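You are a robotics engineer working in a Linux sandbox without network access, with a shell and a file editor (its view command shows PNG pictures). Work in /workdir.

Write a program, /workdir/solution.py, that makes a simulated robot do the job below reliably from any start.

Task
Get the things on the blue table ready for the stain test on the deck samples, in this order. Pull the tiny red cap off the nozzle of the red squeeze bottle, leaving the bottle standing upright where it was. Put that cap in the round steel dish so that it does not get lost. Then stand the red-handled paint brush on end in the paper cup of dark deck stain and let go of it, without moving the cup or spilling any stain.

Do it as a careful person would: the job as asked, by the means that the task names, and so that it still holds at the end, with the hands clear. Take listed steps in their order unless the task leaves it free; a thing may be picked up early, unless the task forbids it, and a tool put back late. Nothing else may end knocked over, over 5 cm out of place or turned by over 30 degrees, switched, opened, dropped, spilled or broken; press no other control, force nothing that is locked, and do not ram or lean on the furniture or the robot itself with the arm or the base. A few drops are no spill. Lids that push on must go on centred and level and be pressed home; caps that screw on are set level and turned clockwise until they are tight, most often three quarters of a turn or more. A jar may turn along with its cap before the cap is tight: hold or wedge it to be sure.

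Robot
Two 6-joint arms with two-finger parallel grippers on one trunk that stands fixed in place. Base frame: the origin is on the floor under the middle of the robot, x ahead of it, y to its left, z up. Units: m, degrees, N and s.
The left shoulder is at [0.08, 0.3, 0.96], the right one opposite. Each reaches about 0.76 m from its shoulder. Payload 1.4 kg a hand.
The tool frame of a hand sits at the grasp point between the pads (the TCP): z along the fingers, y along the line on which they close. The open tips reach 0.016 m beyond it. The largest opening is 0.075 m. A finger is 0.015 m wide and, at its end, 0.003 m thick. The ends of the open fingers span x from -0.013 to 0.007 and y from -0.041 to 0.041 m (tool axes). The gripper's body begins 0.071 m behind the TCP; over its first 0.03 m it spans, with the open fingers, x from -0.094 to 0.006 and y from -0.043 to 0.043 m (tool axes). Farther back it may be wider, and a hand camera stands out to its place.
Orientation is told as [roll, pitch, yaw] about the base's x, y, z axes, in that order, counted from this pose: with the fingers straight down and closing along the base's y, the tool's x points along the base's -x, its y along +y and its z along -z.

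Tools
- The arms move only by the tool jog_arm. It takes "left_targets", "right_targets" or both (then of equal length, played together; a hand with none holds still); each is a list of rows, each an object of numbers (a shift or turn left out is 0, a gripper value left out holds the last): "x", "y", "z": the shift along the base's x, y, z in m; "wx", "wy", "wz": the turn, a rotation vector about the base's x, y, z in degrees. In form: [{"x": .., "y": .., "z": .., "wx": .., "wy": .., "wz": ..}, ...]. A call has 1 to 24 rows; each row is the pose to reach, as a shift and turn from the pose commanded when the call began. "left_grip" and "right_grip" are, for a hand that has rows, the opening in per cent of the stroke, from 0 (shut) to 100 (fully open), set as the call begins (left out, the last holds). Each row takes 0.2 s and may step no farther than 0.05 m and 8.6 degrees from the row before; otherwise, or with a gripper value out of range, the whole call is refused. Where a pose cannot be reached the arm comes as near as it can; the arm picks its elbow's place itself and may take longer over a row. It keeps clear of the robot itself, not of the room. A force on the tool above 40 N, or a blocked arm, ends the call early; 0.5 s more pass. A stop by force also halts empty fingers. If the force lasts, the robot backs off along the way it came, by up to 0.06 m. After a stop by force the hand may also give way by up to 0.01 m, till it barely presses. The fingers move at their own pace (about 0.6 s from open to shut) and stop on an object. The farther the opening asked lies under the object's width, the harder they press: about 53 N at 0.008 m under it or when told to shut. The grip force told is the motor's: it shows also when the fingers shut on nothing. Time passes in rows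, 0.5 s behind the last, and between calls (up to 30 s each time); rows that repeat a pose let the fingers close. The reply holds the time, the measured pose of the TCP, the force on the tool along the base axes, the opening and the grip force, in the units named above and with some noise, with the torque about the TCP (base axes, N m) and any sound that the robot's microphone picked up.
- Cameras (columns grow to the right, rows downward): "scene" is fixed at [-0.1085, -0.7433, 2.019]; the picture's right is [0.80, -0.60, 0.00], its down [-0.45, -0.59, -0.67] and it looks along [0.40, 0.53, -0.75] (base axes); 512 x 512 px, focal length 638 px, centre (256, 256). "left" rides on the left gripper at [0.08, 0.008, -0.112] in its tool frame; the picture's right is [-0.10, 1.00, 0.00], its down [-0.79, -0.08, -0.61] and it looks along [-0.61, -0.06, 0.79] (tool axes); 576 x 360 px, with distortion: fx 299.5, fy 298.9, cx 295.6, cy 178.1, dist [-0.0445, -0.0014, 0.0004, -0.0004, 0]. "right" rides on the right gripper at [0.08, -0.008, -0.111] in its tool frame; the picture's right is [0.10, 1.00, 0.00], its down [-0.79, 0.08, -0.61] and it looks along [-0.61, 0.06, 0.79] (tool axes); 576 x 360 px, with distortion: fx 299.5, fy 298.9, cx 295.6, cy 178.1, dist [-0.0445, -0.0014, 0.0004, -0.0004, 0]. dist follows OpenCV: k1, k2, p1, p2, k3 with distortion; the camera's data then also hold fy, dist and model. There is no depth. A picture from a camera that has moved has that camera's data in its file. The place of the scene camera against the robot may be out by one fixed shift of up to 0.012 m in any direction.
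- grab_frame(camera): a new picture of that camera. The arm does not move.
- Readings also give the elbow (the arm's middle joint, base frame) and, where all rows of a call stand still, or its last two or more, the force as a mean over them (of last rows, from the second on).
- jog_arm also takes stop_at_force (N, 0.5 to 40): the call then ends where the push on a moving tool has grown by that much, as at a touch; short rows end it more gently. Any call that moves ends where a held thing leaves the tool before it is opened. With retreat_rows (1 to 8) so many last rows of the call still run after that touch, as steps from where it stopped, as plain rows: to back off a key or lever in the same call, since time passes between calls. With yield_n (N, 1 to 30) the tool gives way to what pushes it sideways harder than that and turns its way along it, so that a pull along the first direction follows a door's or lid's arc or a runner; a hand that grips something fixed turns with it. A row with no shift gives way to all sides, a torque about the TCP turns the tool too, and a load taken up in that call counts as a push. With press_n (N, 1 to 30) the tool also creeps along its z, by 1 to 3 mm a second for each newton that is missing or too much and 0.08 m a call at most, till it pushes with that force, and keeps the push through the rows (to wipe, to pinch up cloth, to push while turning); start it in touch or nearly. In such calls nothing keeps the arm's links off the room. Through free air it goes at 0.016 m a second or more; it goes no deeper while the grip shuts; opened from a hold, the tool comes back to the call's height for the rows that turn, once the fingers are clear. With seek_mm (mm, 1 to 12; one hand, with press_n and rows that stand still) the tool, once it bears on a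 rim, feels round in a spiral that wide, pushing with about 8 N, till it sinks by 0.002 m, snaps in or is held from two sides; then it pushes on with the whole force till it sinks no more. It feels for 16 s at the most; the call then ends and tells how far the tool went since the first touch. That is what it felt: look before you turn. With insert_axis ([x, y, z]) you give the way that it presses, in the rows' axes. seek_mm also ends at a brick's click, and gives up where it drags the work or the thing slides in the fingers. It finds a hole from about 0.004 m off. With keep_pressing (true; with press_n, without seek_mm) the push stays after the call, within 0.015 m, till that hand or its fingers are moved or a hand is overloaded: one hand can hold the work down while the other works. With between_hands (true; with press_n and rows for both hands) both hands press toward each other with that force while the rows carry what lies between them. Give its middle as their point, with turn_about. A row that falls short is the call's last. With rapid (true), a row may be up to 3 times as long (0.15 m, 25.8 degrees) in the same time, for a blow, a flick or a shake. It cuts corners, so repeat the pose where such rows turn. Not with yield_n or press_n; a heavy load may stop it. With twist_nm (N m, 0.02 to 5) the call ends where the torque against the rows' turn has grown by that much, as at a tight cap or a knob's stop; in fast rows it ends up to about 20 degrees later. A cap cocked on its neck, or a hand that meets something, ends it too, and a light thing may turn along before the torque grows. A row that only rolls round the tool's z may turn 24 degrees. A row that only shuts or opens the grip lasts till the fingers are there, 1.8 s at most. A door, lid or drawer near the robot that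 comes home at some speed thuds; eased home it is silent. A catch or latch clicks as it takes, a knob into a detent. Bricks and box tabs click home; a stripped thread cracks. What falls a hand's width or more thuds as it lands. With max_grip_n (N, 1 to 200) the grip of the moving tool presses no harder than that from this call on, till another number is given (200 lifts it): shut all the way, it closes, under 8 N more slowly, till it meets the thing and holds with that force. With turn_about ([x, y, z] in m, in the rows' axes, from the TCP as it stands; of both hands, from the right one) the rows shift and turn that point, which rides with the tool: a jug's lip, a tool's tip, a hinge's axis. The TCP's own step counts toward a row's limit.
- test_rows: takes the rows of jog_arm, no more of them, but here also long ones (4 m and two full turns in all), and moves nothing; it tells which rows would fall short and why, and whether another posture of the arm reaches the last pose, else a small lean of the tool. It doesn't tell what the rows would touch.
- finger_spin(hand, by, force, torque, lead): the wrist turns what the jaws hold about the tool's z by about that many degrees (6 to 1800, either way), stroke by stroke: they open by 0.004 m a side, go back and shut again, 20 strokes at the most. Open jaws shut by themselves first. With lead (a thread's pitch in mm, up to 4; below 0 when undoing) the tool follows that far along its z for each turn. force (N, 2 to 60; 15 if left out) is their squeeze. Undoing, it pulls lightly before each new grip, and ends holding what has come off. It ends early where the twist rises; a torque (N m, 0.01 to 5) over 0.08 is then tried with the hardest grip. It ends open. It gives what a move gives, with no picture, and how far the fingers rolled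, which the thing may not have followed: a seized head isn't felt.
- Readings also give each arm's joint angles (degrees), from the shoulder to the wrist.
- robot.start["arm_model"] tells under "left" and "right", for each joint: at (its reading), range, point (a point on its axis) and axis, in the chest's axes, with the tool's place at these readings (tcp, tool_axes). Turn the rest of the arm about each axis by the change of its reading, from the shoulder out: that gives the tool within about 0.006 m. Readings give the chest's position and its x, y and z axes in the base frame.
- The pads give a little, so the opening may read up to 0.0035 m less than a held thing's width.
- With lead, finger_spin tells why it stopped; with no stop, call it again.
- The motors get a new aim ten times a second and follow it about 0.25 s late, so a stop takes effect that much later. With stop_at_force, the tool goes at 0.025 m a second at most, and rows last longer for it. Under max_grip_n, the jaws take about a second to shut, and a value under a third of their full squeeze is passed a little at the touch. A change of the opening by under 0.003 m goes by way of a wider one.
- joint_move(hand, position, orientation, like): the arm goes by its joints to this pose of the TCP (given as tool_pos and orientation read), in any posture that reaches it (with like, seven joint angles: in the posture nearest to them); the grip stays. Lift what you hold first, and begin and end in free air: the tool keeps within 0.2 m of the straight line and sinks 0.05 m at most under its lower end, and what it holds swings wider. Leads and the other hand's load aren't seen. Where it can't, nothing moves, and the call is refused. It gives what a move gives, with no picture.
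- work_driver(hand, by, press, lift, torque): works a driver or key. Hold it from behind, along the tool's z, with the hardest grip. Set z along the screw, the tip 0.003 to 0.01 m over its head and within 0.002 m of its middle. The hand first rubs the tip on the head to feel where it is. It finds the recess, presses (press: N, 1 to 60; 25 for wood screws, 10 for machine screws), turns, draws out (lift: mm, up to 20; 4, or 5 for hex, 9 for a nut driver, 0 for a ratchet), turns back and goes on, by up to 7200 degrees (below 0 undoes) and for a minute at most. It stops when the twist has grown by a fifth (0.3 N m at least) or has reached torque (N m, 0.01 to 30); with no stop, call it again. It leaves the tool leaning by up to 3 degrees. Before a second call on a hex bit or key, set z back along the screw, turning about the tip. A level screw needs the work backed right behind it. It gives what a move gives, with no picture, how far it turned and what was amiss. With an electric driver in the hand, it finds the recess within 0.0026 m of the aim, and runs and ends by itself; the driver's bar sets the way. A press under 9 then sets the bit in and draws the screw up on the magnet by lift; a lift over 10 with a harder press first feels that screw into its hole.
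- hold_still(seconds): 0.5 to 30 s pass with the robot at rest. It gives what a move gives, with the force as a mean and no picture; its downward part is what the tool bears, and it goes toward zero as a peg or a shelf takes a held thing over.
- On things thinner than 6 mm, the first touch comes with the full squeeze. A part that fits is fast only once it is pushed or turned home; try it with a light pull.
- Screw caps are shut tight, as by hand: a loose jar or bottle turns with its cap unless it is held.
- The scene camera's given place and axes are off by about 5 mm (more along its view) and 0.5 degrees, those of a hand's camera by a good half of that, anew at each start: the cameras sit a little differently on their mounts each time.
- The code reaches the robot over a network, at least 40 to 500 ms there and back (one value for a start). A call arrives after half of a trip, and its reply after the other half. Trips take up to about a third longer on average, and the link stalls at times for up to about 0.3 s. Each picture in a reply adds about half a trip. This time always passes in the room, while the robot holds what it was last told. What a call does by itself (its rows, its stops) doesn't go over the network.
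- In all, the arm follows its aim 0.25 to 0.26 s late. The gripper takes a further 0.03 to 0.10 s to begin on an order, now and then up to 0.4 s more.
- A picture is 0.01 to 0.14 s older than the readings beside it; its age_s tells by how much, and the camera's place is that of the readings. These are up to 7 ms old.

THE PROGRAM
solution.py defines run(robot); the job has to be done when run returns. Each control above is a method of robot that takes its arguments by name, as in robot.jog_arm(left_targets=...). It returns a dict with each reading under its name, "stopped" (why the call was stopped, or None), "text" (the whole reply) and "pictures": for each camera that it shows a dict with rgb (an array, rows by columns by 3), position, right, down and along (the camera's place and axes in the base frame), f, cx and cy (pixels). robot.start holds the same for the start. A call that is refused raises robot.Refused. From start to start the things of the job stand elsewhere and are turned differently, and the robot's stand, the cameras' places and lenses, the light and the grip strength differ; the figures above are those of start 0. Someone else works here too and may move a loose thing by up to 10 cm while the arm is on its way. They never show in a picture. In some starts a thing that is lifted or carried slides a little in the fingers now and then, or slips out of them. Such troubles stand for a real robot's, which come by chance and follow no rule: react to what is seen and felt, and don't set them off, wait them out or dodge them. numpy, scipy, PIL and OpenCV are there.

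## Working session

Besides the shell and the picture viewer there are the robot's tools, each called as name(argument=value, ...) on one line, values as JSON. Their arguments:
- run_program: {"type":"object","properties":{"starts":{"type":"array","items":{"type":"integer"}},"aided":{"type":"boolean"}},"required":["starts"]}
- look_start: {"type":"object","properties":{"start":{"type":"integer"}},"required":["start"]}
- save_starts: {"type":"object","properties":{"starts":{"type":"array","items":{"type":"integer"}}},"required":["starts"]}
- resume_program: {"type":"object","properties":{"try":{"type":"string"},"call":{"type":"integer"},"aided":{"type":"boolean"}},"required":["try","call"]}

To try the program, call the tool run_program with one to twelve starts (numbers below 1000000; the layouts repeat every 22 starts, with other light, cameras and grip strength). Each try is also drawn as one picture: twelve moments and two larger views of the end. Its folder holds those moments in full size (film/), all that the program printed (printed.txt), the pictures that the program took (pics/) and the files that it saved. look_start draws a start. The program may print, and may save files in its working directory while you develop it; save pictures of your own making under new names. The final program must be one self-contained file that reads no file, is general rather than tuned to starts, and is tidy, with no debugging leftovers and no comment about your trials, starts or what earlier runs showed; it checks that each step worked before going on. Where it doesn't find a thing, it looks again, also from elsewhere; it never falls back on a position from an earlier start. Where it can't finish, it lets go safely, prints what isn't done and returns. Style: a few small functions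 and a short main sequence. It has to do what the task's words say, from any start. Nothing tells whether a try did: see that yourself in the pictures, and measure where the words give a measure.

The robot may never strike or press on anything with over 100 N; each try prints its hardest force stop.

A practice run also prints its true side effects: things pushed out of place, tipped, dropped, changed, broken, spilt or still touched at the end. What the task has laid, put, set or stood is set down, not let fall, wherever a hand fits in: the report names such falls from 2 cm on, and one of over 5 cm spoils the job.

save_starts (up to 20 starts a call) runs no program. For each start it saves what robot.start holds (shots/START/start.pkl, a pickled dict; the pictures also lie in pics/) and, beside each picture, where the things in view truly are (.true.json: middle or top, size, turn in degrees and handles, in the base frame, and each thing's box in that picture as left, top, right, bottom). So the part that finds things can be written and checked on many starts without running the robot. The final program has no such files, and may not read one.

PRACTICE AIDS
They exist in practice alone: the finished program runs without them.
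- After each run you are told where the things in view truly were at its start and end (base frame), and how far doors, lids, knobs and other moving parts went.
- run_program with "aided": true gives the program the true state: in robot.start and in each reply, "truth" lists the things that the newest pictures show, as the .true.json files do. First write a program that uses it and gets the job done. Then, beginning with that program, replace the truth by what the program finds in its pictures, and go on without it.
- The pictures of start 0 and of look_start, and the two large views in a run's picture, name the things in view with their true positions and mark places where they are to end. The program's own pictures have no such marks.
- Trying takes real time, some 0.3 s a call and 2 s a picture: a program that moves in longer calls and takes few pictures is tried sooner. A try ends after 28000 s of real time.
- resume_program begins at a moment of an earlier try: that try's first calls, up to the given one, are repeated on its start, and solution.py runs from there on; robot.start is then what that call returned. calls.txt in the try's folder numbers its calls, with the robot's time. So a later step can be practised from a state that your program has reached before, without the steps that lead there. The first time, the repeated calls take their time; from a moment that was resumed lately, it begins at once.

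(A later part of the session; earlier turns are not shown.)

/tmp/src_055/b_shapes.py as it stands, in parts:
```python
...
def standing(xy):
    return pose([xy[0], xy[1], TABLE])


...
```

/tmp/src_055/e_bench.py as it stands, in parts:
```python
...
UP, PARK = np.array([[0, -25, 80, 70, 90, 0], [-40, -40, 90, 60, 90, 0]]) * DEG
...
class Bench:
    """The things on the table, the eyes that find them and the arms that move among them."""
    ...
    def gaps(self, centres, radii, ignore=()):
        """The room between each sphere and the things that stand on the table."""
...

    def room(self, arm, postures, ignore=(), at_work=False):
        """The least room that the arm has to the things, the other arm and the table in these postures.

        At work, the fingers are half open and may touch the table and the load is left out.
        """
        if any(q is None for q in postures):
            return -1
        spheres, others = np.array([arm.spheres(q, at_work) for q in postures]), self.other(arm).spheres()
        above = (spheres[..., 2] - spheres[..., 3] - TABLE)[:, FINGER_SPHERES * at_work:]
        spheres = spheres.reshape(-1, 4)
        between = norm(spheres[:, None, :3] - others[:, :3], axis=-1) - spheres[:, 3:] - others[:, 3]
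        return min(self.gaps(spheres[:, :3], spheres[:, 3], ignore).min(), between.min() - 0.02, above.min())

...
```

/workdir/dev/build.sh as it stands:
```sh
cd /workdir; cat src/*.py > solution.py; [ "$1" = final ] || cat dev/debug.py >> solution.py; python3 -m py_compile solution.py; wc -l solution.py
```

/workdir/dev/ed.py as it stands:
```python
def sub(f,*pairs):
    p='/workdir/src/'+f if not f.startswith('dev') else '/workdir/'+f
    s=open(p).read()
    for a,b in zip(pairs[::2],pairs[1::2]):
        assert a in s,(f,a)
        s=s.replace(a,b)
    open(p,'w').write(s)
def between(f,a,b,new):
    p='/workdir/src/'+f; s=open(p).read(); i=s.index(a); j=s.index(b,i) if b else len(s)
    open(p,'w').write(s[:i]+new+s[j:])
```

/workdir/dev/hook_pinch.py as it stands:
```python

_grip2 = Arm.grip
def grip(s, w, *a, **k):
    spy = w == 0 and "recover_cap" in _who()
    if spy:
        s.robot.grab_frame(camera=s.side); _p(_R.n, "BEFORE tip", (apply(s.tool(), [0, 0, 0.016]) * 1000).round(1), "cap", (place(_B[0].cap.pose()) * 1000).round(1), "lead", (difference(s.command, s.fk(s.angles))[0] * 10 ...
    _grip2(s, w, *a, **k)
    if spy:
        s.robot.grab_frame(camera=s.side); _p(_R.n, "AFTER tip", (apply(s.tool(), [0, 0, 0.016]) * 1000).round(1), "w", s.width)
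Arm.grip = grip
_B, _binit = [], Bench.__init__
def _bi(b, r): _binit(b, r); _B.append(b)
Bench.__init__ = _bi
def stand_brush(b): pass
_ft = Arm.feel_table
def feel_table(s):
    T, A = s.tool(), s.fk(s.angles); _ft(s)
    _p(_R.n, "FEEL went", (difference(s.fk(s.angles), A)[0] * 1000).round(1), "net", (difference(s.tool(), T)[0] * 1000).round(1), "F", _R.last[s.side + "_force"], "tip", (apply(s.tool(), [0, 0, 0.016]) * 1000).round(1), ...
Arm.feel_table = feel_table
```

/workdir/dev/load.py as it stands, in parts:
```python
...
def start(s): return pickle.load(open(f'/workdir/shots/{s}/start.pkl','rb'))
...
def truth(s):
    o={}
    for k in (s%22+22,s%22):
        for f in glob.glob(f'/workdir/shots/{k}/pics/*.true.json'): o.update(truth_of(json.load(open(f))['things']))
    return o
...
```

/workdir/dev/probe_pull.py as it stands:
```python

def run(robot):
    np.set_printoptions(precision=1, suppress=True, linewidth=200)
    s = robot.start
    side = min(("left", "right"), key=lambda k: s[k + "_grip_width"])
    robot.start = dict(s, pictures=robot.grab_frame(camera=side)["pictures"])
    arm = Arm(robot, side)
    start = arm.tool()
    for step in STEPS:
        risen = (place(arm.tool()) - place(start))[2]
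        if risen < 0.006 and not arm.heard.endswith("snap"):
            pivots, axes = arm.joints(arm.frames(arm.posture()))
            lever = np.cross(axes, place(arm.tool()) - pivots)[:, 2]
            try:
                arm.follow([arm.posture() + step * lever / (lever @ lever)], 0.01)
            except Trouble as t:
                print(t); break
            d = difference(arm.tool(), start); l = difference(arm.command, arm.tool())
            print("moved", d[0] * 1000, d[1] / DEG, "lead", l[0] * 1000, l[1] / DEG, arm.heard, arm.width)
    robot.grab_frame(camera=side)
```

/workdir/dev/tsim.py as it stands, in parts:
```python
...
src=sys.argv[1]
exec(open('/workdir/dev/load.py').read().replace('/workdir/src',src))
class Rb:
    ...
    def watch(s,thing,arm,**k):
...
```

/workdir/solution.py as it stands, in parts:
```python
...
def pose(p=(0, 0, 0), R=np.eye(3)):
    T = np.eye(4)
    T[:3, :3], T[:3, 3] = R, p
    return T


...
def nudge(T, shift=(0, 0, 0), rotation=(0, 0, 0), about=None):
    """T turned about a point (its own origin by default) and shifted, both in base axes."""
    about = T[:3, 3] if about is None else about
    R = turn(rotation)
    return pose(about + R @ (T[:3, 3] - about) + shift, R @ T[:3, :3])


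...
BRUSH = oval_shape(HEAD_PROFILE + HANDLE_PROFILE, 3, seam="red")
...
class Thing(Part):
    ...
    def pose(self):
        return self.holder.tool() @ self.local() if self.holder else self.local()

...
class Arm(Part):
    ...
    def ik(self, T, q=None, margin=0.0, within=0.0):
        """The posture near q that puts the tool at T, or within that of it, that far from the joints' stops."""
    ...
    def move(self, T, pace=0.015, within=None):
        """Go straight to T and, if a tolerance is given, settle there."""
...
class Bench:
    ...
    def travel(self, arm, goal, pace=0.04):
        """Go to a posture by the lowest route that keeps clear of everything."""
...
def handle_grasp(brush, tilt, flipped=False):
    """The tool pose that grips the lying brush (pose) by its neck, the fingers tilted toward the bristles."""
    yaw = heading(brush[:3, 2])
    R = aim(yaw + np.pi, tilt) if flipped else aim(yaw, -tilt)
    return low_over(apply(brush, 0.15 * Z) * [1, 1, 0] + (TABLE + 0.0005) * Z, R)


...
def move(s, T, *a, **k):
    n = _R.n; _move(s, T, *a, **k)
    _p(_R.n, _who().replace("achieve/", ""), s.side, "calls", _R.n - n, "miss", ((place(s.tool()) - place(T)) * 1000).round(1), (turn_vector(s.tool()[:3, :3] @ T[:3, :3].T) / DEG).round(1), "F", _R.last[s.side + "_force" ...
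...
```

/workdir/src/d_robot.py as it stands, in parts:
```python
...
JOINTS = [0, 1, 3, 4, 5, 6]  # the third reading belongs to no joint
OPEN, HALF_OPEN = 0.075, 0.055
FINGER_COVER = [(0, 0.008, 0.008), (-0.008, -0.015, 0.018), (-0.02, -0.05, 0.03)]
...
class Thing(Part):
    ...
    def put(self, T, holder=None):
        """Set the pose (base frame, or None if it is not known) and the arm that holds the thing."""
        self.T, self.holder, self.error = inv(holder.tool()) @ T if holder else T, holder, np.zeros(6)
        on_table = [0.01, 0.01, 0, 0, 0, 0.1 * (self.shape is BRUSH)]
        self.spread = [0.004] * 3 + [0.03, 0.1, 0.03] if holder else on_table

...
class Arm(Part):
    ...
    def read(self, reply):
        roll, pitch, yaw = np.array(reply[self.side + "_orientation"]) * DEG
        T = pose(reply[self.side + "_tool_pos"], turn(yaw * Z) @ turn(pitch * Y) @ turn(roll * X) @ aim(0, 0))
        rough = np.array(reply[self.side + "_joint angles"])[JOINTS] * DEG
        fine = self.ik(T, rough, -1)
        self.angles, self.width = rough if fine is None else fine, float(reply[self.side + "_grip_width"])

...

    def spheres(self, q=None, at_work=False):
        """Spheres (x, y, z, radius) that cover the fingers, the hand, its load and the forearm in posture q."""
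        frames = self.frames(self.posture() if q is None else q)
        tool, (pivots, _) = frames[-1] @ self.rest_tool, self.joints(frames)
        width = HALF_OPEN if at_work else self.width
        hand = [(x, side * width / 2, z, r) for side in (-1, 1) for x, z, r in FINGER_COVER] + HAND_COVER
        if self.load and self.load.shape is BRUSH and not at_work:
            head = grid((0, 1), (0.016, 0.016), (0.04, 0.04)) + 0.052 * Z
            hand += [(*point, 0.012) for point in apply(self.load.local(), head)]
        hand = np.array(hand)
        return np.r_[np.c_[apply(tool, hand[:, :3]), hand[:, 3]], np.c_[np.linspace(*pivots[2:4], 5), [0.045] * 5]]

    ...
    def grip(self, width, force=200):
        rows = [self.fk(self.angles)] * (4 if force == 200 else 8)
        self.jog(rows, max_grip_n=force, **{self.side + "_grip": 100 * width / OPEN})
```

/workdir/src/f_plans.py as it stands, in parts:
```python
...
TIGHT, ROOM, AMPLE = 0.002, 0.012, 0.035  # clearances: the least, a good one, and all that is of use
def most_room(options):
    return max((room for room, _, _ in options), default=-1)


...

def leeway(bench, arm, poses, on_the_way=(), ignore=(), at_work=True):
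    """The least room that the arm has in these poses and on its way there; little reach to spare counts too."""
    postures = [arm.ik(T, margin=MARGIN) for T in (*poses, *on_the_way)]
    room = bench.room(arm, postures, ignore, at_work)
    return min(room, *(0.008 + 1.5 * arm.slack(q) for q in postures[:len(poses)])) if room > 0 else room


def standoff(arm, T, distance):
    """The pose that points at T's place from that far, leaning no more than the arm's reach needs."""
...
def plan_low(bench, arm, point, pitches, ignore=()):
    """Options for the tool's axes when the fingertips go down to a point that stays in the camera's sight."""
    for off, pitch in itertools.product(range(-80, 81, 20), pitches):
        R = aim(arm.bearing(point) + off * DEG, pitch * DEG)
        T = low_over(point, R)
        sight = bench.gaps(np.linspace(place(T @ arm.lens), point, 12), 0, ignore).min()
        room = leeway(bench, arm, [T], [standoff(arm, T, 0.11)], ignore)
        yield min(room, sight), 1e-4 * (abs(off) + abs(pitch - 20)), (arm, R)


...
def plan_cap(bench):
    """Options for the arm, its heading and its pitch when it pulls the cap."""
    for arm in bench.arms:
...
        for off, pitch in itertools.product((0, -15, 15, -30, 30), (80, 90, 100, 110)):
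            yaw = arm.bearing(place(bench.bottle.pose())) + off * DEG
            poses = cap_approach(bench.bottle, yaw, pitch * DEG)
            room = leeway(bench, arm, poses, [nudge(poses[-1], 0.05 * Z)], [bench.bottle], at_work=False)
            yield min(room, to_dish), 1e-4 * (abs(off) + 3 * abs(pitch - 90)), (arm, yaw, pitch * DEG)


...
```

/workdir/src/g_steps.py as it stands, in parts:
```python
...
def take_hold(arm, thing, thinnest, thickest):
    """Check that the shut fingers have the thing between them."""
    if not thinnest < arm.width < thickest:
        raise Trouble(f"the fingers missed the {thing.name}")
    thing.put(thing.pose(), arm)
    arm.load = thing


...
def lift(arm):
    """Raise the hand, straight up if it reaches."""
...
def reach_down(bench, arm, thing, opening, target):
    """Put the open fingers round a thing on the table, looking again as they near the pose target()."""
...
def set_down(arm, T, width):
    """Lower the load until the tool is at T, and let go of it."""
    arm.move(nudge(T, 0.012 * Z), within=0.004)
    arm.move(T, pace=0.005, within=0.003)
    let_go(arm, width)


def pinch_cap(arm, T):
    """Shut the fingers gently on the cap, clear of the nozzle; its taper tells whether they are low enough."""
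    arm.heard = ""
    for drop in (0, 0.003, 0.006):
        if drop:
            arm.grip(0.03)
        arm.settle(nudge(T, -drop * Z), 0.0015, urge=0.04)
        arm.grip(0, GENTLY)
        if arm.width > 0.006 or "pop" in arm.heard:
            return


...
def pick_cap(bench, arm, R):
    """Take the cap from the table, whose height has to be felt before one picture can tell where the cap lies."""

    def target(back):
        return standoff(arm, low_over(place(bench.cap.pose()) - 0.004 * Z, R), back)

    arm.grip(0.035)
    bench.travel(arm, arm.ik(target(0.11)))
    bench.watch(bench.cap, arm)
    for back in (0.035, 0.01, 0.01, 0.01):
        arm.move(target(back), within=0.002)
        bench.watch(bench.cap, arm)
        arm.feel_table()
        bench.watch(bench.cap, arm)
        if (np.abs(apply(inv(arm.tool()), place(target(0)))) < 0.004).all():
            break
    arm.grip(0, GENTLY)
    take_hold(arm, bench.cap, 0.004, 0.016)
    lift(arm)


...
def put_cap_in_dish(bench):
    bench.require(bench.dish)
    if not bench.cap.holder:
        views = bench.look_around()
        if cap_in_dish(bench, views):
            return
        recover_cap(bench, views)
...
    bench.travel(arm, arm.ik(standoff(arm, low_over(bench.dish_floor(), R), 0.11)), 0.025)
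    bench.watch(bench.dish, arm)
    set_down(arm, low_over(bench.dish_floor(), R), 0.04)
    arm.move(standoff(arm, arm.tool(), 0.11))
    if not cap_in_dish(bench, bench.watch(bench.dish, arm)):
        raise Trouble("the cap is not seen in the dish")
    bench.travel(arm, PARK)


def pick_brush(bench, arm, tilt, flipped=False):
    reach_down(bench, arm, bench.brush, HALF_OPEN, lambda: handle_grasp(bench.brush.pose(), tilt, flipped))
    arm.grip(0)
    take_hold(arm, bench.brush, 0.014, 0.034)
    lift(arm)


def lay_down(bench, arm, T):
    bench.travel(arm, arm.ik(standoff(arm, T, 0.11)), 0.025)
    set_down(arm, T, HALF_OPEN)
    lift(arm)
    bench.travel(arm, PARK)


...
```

```bash
cd /workdir && cat > dev/tlow.py <<'E'
exec(open('/workdir/dev/load.py').read())
import multiprocessing as mp
class Rb:
    class Refused(Exception): pass
    def __init__(s,k): s.start=start(k)
b=Bench(Rb(0)); tr=truth(0)
for t in b.things: t.put(tr.get(t.name,standing((.6,-.3))))
for a in b.arms: a.angles=PARK.copy()
P=(0,15,28,37,44)
if len(sys.argv)>1:
    for a in b.arms: print(a.side); print(np.reshape([o[0] for o in plan_low(b,a,np.array([.53,.1,.904]),P)],(-1,5)).T.round(3))
def f(p): return max(most_room(plan_low(b,a,np.array([*p,.904]),P)) for a in b.arms)
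xs,ys=np.arange(.32,.75,.025),np.arange(.4,-.41,-.025)
with mp.Pool() as Q: R=np.reshape(Q.map(f,[(x,y) for x in xs[::-1] for y in ys]),(len(xs),-1))
for x,r in zip(xs[::-1],R): print(f'{x:.2f}',' '.join('O' if b.gaps(np.array([[x,y,.9]]),0)[0]==0 else '#' if v>ROOM else '+' if v>TIGHT else '.' for v,y in zip(r,ys)))
E
time python3 dev/tlow.py 1
```

```text
left
[[-1.    -1.    -1.    -1.    -1.    -1.    -1.    -1.    -1.   ]
 [-1.    -1.    -1.     0.     0.001  0.004 -1.    -1.    -1.   ]
 [-1.     0.001  0.     0.     0.    -0.001 -0.007 -0.008 -1.   ]
 [-1.    -0.005 -0.006 -0.006 -0.006 -0.004 -0.009 -0.008 -1.   ]
 [-1.    -0.018 -0.023 -0.023 -0.023 -0.007 -0.01  -0.008 -1.   ]]
right
[[-1.    -1.    -1.    -1.    -1.    -1.    -1.    -1.    -1.   ]
 [-1.    -1.    -1.    -1.    -1.    -1.    -1.    -1.    -1.   ]
 [-1.    -1.    -1.    -1.    -1.    -1.    -1.    -1.    -1.   ]
 [-1.    -1.    -1.    -1.    -0.008 -1.    -1.    -1.    -1.   ]
 [-1.    -1.    -1.    -0.01  -0.008 -0.001 -1.    -1.    -1.   ]]
0.75 . . . . . . . . . . . . . . . O O . . . . . . . . . . . . . . . .
0.72 . . . . . . . . . . . . . . . O O . . . . . . . . . . . . . . . .
0.70 # # # # # # # # + + . . . . . . . . . . . . . . . . . . . . # # #
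0.67 # # # # # # # # # # + + + . . . . . . + # # . . . O O . . + # # #
0.65 # # # # # # # # # # # # . # # # . # # # # # + . O O O O . + # # #
0.62 # # # # # # # # # # # # # # # # # # # # # # # . O O O O + # # # #
0.60 # # # # # # # # # # # # # # # # # # # # # # # # + O O + # # # # #
0.57 # # # # # # # + + . + # # # # # # # # # # # # # # # # # # # # # #
0.55 # # # # # # + . . . . . + # # # # # # # # # # # # # # # # # # # #
0.52 # # # # # # . . O O O . + # # # # # # # # # # # # # # # # # # # #
0.50 # # # # # + . O O O O O . # # # # # # # # # # # # # # # # # # # #
0.47 # # # # # + O O O O O O . # # # # # # # # # # # # # # # # # # # #
0.45 # # # # # + O O O O O O + # # # # # # # # # # # # # # # # # # # #
0.42 # # # # # # . O O O O O + # # # # # # # # # # # # # # # # # # # #
0.40 # # # # # # + O O O O . # # # # # # # # # # # # # # # # # # # # #
0.37 # # # # # # # # + + + # # # # # # # # # # # # # # # # # # # # # #
0.35 # # # # # # # # # # # # # # # # # # # # # # # # # # # # # # # # #
0.32 # # # # # # # # # # # # # # # # # # # # # # # # # # # # # # # # #
real	7m12.480s
user	14m17.360s
sys	0m0.104s
```

```bash
cd /workdir && grep -n "at_work" src/*.py && python3 - <<'E'
import sys; sys.path.insert(0,'dev')
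from ed import *
sub('d_robot.py','OPEN, HALF_OPEN = 0.075, 0.055','OPEN, HALF_OPEN, NARROW = 0.075, 0.055, 0.03',
'def spheres(self, q=None, at_work=False):','def spheres(self, q=None, opening=None):',
'''        width = HALF_OPEN if at_work else self.width
''','''        width = opening or self.width
''','is BRUSH and not at_work:','is BRUSH and not opening:')
sub('e_bench.py','ignore=(), at_work=False):','ignore=(), opening=None):',
'At work, the fingers are half open and may touch the table and the load is left out.','With an opening, the fingers are at work: they may touch the table, and the load is left out.',
'arm.spheres(q, at_work)','arm.spheres(q, opening)','FINGER_SPHERES * at_work:]','FINGER_SPHERES * bool(opening):]')
sub('f_plans.py','ignore=(), at_work=True):','ignore=(), opening=HALF_OPEN):','ignore, at_work)','ignore, opening)',
'[bench.bottle], at_work=False)','[bench.bottle], opening=None)',
'[standoff(arm, T, 0.11)], ignore)','[standoff(arm, T, 0.11)], ignore, NARROW)')
sub('g_steps.py','arm.grip(0.035)','arm.grip(NARROW)','R), 0.04)','R), NARROW)','arm.grip(0.03)','arm.grip(NARROW)')
E
grep -n "at_work\|NARROW" src/*.py;  sh dev/build.sh; cat dev/hook_pinch.py dev/hook_resume_cap.py >> solution.py
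```

```text
src/d_robot.py:148:    def spheres(self, q=None, at_work=False):
src/d_robot.py:152:        width = HALF_OPEN if at_work else self.width
src/d_robot.py:154:        if self.load and self.load.shape is BRUSH and not at_work:
src/e_bench.py:145:    def room(self, arm, postures, ignore=(), at_work=False):
src/e_bench.py:152:        spheres, others = np.array([arm.spheres(q, at_work) for q in postures]), self.other(arm).spheres()
src/e_bench.py:153:        above = (spheres[..., 2] - spheres[..., 3] - TABLE)[:, FINGER_SPHERES * at_work:]
src/f_plans.py:18:def leeway(bench, arm, poses, on_the_way=(), ignore=(), at_work=True):
src/f_plans.py:21:    room = bench.room(arm, postures, ignore, at_work)
src/f_plans.py:68:            room = leeway(bench, arm, poses, [nudge(poses[-1], 0.05 * Z)], [bench.bottle], at_work=False)
src/d_robot.py:4:OPEN, HALF_OPEN, NARROW = 0.075, 0.055, 0.03
src/f_plans.py:53:        room = leeway(bench, arm, [T], [standoff(arm, T, 0.11)], ignore, NARROW)
src/g_steps.py:58:            arm.grip(NARROW)
src/g_steps.py:130:    arm.grip(NARROW)
src/g_steps.py:170:    set_down(arm, low_over(bench.dish_floor(), R), NARROW)
1298 solution.py
```

resume_program(try="060_start0", call=75)

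```text
start 0: the program ran to its end; ended at 247 s after 84 calls; force stops 0; side effects: none; picture: runs/064_start0/film.png
truly, at the start (base frame, m): red squeeze bottle middle [0.727, 0.015, 1.006], turned -180.0 degrees; steel parts dish middle [0.454, 0.183, 0.921], turned 121.0 degrees; paint brush middle [0.442, -0.085, 0.908], turned -28.0 degrees; stain cup top [0.634, -0.24, 0.905], turned 45.0 degrees
truly, at the end (base frame, m): red squeeze bottle middle [0.727, 0.015, 1.006], turned 180.0 degrees; nozzle cap middle [0.459, 0.183, 0.918], turned -94.0 degrees; steel parts dish middle [0.452, 0.184, 0.921], turned 120.0 degrees; paint brush middle [0.442, -0.085, 0.908], turned -28.0 degrees; stain cup top [0.634, -0.24, 0.905], turned 45.0 degrees
truly, parts that move: drill trigger slides from 0 (shut) to 8 (open) mm: -0 at the start, -0 to -0 on the way, -0 at the end; drill direction switch slides from 0 (shut) to 6 (open) mm: 0 at the start, 0 to 0 on the way, 0 at the end; drill clutch ring turns from 0 (shut) to 330 (open) degrees: 210 at the start, 210 to 210 on the way, 210 at the end; drill chuck turns from 0 (shut) to 360 (open) degrees: 0 at the start, 0 to 0 on the way, 0 at the end
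True
```

```bash
cd /workdir && sed -n 20,100p runs/055_start156/calls.txt | tr '\n' ';'; echo; ls runs/055_start156/pics | grep left.png | tr '\n' ' '; python3 - <<'E'
import cv2,numpy as np,glob,json
f=sorted(glob.glob('runs/055_start156/pics/*_left.png'))[5:20]
t=[]
for k in f:
    im=cv2.imread(k)[0:240,170:430].copy(); p=json.load(open(k[:-3]+'json')); cv2.putText(im,k[-12:-9]+' z %.3f'%p['position'][2],(3,230),0,.6,(0,255,255),2); t.append(im)
cv2.imwrite('dev/s.png',np.vstack([np.hstack(t[i:i+5]) for i in range(0,15,5)]))
E
```

```text
20 38.8 s grab_frame;21 42.3 s jog_arm;22 46.2 s jog_arm;23 46.4 s grab_frame;24 46.7 s grab_frame;25 48.8 s jog_arm;26 48.9 s grab_frame;27 49.2 s grab_frame;28 51.3 s jog_arm;29 51.5 s grab_frame;30 51.8 s grab_frame;31 53.3 s jog_arm;32 54.2 s jog_arm;33 54.3 s grab_frame;34 54.6 s grab_frame;35 55.7 s jog_arm;36 60.4 s jog_arm;37 60.6 s grab_frame;38 62.0 s jog_arm;39 62.9 s jog_arm;40 63.1 s grab_frame;41 65.2 s jog_arm;42 65.3 s grab_frame;43 67.6 s jog_arm;44 70.7 s jog_arm;45 75.0 s jog_arm;46 75.2 s grab_frame;47 78.5 s jog_arm;48 82.6 s jog_arm;49 82.8 s grab_frame;50 83.1 s grab_frame;51 85.2 s jog_arm;52 85.3 s grab_frame;53 85.6 s grab_frame;54 87.7 s jog_arm;55 87.9 s grab_frame;56 88.2 s grab_frame;57 89.7 s jog_arm;58 90.5 s jog_arm;59 90.7 s grab_frame;60 91.0 s grab_frame;61 92.1 s jog_arm;62 93.0 s jog_arm;63 97.7 s jog_arm;64 97.8 s grab_frame;65 99.3 s jog_arm;66 100.2 s jog_arm;67 101.1 s jog_arm;68 101.2 s grab_frame;69 102.5 s jog_arm;70 103.4 s jog_arm;71 104.7 s jog_arm;72 107.8 s jog_arm;73 108.0 s grab_frame;74 108.2 s grab_frame;75 108.6 s grab_frame;76 109.0 s grab_frame;77 112.4 s jog_arm;78 112.5 s grab_frame;79 114.5 s jog_arm;80 114.7 s grab_frame;81 117.1 s jog_arm;82 117.3 s grab_frame;83 120.9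 s jog_arm;84 124.9 s jog_arm;85 125.1 s grab_frame;86 125.4 s grab_frame;87 128.0 s jog_arm;88 128.9 s jog_arm;89 130.2 s jog_arm;90 131.9 s jog_arm;91 134.4 s jog_arm;92 134.6 s grab_frame;93 134.9 s grab_frame;94 138.6 s jog_arm;95 138.7 s grab_frame;96 139.1 s grab_frame;97 141.2 s jog_arm;98 145.7 s jog_arm;99 145.8 s grab_frame;100 146.1 s grab_frame;
000_left.png 006_left.png 007_left.png 010_left.png 012_left.png 029_left.png 032_left.png 035_left.png 039_left.png 044_left.png 047_left.png 049_left.png 059_left.png 062_left.png 065_left.png 069_left.png 075_left.png 079_left.png 085_left.png 099_left.png 107_left.png 132_left.png 137_left.png 141_left.png 145_left.png 152_left.png 161_left.png 
```

View /workdir/dev/s.png

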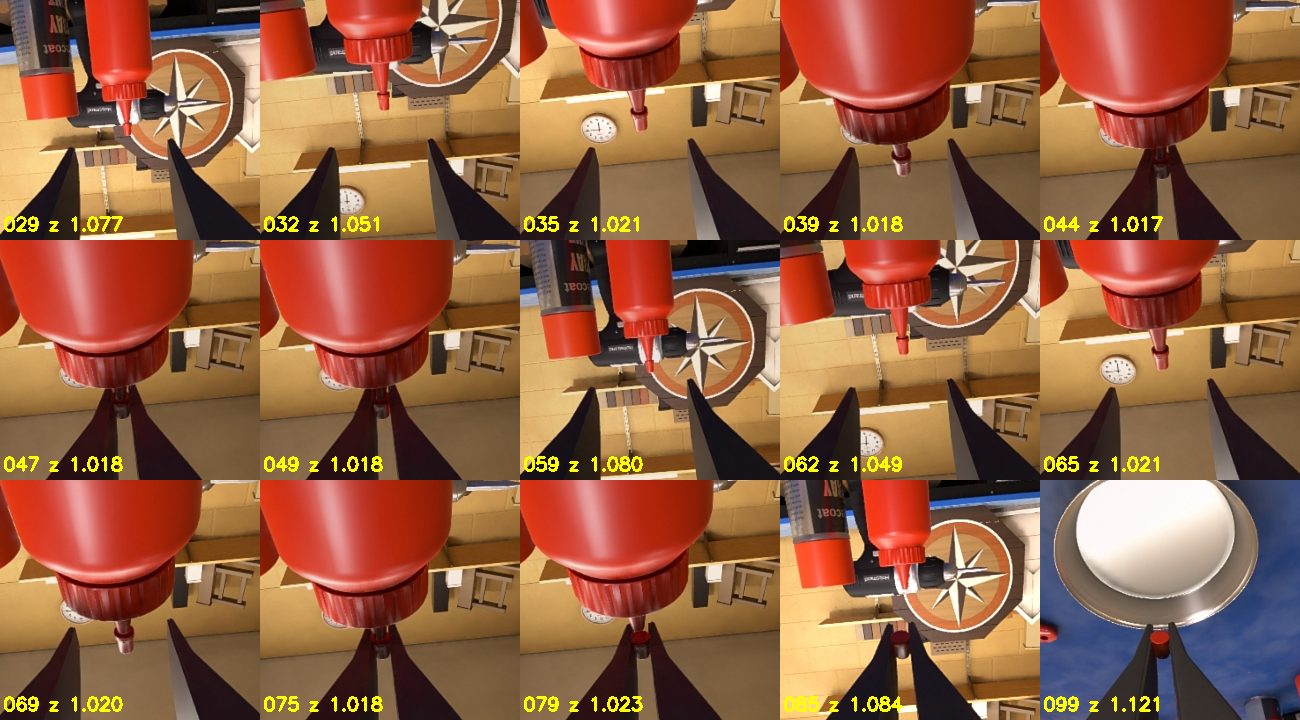

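```bash
cd /workdir && sh dev/build.sh final; (echo; echo "STEPS=[0.02]+[0.004]*16"; cat dev/probe_pull.py) >> solution.py; sed -i 's/print(t); break/print(t, arm.heard, difference(arm.tool(), start)[0]*1000); break/' solution.py
```

```text
1235 solution.py
```

resume_program(try="055_start156", call=36)

```text
start 156: the program ran to its end; ended at 64 s after 5 calls; force stops 0; side effects: ketchup/cap is still touched; picture: runs/065_start156/film.png
truly, at the start (base frame, m): red squeeze bottle middle [0.788, 0.303, 1.006], turned 23.0 degrees; nozzle cap middle [0.788, 0.303, 1.119], turned 23.0 degrees; steel parts dish middle [0.451, 0.174, 0.921], turned -96.0 degrees; paint brush middle [0.448, -0.069, 0.908], turned -129.0 degrees; stain cup top [0.647, -0.199, 0.905], turned -50.0 degrees; cup of deck stain middle [0.647, -0.199, 0.956], turned -50.0 degrees
truly, at the end (base frame, m): red squeeze bottle middle [0.788, 0.303, 1.006], turned 23.0 degrees; nozzle cap middle [0.787, 0.303, 1.127], turned 23.0 degrees; steel parts dish middle [0.451, 0.174, 0.921], turned -96.0 degrees; paint brush middle [0.448, -0.069, 0.908], turned -129.0 degrees; stain cup top [0.647, -0.199, 0.905], turned -50.0 degrees; red can cap middle [0.858, 0.212, 1.082], turned -165.0 degrees; drill chuck middle [0.959, 0.345, 1.108], turned to 0.0 degrees (shut 0.0, open 360.0); spray paint can middle [0.858, 0.212, 0.991], turned -165.0 degrees
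truly, parts that move: drill chuck turns from 0 (shut) to 360 (open) degrees: 0 at the start, 0 to 0 on the way, 0 at the end
moved [-0.4 -0.2  3.6] [-0.  -0.5  0. ] lead [-2.5  0.2 16.4] [ 0.  -1.5 -0. ] pop 0.0071
moved [-0.3 -0.4  4.4] [ 0.  -0.6  0. ] lead [-3.2  0.4 19.6] [ 0.  -1.8 -0. ] pop 0.0071
moved [-0.7  0.1  8.8] [ 0. -1.  0.] lead [-3.3 -0.1 19.2] [ 0.  -1.8 -0. ] pop 0.0071
```

```bash
cd /workdir && python3 - <<'E'
import sys; sys.path.insert(0,'dev')
from ed import *
between('g_steps.py','def reach_down(','def set_down(','')
between('g_steps.py','def pick_brush(','def lay_down(','''def pick_brush(bench, arm, tilt, flipped=False):
    """Put the fingers round the brush's neck, looking again as they near it, and lift it."""
    brush = bench.brush

    def target():
        return handle_grasp(brush.pose(), tilt, flipped)

    arm.grip(HALF_OPEN)
    bench.travel(arm, arm.ik(standoff(arm, target(), 0.11)))
    bench.watch(brush, arm)
    arm.move(standoff(arm, target(), 0.035), within=0.005)
    bench.watch(brush, arm)
    arm.move(nudge(target(), 0.008 * Z), within=0.003)
    bench.watch(brush, arm)
    arm.move(target(), pace=0.005, within=0.002)
    arm.grip(0)
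    take_hold(arm, brush, 0.014, 0.034)
    lift(arm)


''')
E
sh dev/build.sh final; awk 'length>120' solution.py; diff /tmp/solution_055.py solution.py; python3 -m pyflakes solution.py 2>&1 | head; python3 - <<'E'
import ast,re
s=open('/workdir/solution.py').read(); t=ast.parse(s)
names=[n.name for n in ast.walk(t) if isinstance(n,(ast.FunctionDef,ast.ClassDef))]+[x.id for n in t.body if isinstance(n,ast.Assign) for g in n.targets for x in ast.walk(g) if isinstance(x,ast.Name)]
print([n for n in set(names) if len(re.findall(r'\b'+n+r'\b',s))<2])
E
time python3 dev/tsim.py /workdir/src 1
```

```text
1236 solution.py
381c381
< OPEN, HALF_OPEN = 0.075, 0.055
---
> OPEN, HALF_OPEN, NARROW = 0.075, 0.055, 0.03
525c525
<     def spheres(self, q=None, at_work=False):
---
>     def spheres(self, q=None, opening=None):
529c529
<         width = HALF_OPEN if at_work else self.width
---
>         width = opening or self.width
531c531
<         if self.load and self.load.shape is BRUSH and not at_work:
---
>         if self.load and self.load.shape is BRUSH and not opening:
594a595,601
>     def feel_table(self):
>         """Set the fingertips lightly on the table, and correct the arm's error by the height at which they stop."""
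>         self.jog([self.fk(self.angles)] * 20, press_n=2)
>         self.command = self.fk(self.angles)
>         lowest = min(apply(finger.pose(), finger.shape.rings)[..., 2].min() for finger in self.fingers())
>         self.error = self.error + self.step(self.posture(), nudge(self.tool(), (TABLE - lowest) * Z), 0.01)[0]
> 
751c758
<     def room(self, arm, postures, ignore=(), at_work=False):
---
>     def room(self, arm, postures, ignore=(), opening=None):
754c761
<         At work, the fingers are half open and may touch the table and the load is left out.
---
>         With an opening, the fingers are at work: they may touch the table, and the load is left out.
758,759c765,766
<         spheres, others = np.array([arm.spheres(q, at_work) for q in postures]), self.other(arm).spheres()
<         above = (spheres[..., 2] - spheres[..., 3] - TABLE)[:, FINGER_SPHERES * at_work:]
---
>         spheres, others = np.array([arm.spheres(q, opening) for q in postures]), self.other(arm).spheres()
>         above = (spheres[..., 2] - spheres[..., 3] - TABLE)[:, FINGER_SPHERES * bool(opening):]
802c809
< def leeway(bench, arm, poses, on_the_way=(), ignore=(), at_work=True):
---
> def leeway(bench, arm, poses, on_the_way=(), ignore=(), opening=HALF_OPEN):
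805c812
<     room = bench.room(arm, postures, ignore, at_work)
---
>     room = bench.room(arm, postures, ignore, opening)
831,834c838,840
< def plan_low(bench, arm, point):
<     """Options for the tool's axes when the fingertips go down to a point in the dish or on the table."""
<     dish = [bench.dish] * bench.in_dish(point)
<     for off, pitch in itertools.product(range(-80, 81, 20), (0, 10, 20, 30, 40) if dish else (0, 15, 28, 37, 44)):
---
> def plan_low(bench, arm, point, pitches, ignore=()):
>     """Options for the tool's axes when the fingertips go down to a point that stays in the camera's sight."""
>     for off, pitch in itertools.product(range(-80, 81, 20), pitches):
837c843,849
<         yield leeway(bench, arm, [T], [standoff(arm, T, 0.11)], dish), 1e-4 * (abs(off) + abs(pitch - 20)), (arm, R)
---
>         sight = bench.gaps(np.linspace(place(T @ arm.lens), point, 12), 0, ignore).min()
>         room = leeway(bench, arm, [T], [standoff(arm, T, 0.11)], ignore, NARROW)
>         yield min(room, sight), 1e-4 * (abs(off) + abs(pitch - 20)), (arm, R)
> 
> 
> def plan_dish(bench, arm):
>     return plan_low(bench, arm, bench.dish_floor(), (0, 10, 20, 30, 40), [bench.dish])
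843c855
<         to_dish = most_room(plan_low(bench, arm, bench.dish_floor()))
---
>         to_dish = most_room(plan_dish(bench, arm))
847c859
<             room = leeway(bench, arm, poses, [nudge(poses[-1], 0.05 * Z)], [bench.bottle], at_work=False)
---
>             room = leeway(bench, arm, poses, [nudge(poses[-1], 0.05 * Z)], [bench.bottle], opening=None)
962,973d973
< def reach_down(bench, arm, thing, opening, target):
<     """Put the open fingers round a thing on the table, looking again as they near the pose target()."""
<     arm.grip(opening)
<     bench.travel(arm, arm.ik(standoff(arm, target(), 0.11)))
<     bench.watch(thing, arm)
<     arm.move(standoff(arm, target(), 0.035), within=0.005)
<     bench.watch(thing, arm)
<     arm.move(nudge(target(), 0.008 * Z), within=0.003)
<     bench.watch(thing, arm)
<     arm.move(target(), pace=0.005, within=0.002)
< 
< 
986c986
<             arm.grip(0.03)
---
>             arm.grip(NARROW)
1051a1052,1072
> def pick_cap(bench, arm, R):
>     """Take the cap from the table, whose height has to be felt before one picture can tell where the cap lies."""
> 
>     def target(back):
>         return standoff(arm, low_over(place(bench.cap.pose()) - 0.004 * Z, R), back)
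> 
>     arm.grip(NARROW)
>     bench.travel(arm, arm.ik(target(0.11)))
>     bench.watch(bench.cap, arm)
>     for back in (0.035, 0.01, 0.01, 0.01):
>         arm.move(target(back), within=0.002)
>         bench.watch(bench.cap, arm)
>         arm.feel_table()
>         bench.watch(bench.cap, arm)
>         if (np.abs(apply(inv(arm.tool()), place(target(0)))) < 0.004).all():
>             break
>     arm.grip(0, GENTLY)
>     take_hold(arm, bench.cap, 0.004, 0.016)
>     lift(arm)
> 
> 
1063,1067c1084,1085
<     arm, R = choose((option for arm in bench.arms for option in plan_low(bench, arm, spot)), "the cap")
<     reach_down(bench, arm, bench.cap, 0.035, lambda: low_over(place(bench.cap.pose()) - 0.006 * Z, R))
<     arm.grip(0, GENTLY)
<     take_hold(arm, bench.cap, 0.004, 0.016)
<     lift(arm)
---
>     options = [option for arm in bench.arms for option in plan_low(bench, arm, spot, (0, 15, 28, 37, 44))]
>     pick_cap(bench, *choose(options, "the cap"))
1077c1095
<     arm, R = choose(plan_low(bench, bench.cap.holder, bench.dish_floor()), "the dish")
---
>     arm, R = choose(plan_dish(bench, bench.cap.holder), "the dish")
1080c1098
<     set_down(arm, low_over(bench.dish_floor(), R), 0.04)
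---
>     set_down(arm, low_over(bench.dish_floor(), R), NARROW)
1088c1106,1119
<     reach_down(bench, arm, bench.brush, HALF_OPEN, lambda: handle_grasp(bench.brush.pose(), tilt, flipped))
---
>     """Put the fingers round the brush's neck, looking again as they near it, and lift it."""
>     brush = bench.brush
> 
>     def target():
>         return handle_grasp(brush.pose(), tilt, flipped)
> 
>     arm.grip(HALF_OPEN)
>     bench.travel(arm, arm.ik(standoff(arm, target(), 0.11)))
>     bench.watch(brush, arm)
>     arm.move(standoff(arm, target(), 0.035), within=0.005)
>     bench.watch(brush, arm)
>     arm.move(nudge(target(), 0.008 * Z), within=0.003)
>     bench.watch(brush, arm)
>     arm.move(target(), pace=0.005, within=0.002)
1090c1121
<     take_hold(arm, bench.brush, 0.014, 0.034)
---
>     take_hold(arm, brush, 0.014, 0.034)
python3.13: No module named pyflakes
[]
over [0.082 0.082 0.082 0.082 0.082]
high [1.189  1.191  1.2075 1.2259 1.238 ]
room [0.014 0.025 0.028 0.028 0.028]
rows [5.112  5.3958 6.354  7.5555 7.887 ]
cap [1.151 1.152 1.153 1.153 1.153]
42 42
real	1m47.980s
user	3m31.531s
sys	0m0.340s
```

```bash
cd /workdir && cp solution.py /tmp/solution_066.py && rm -rf /tmp/src_066 && cp -r src /tmp/src_066 && md5sum solution.py
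```

```text
c254798118fb0c520587447ba5e9938d  solution.py
```

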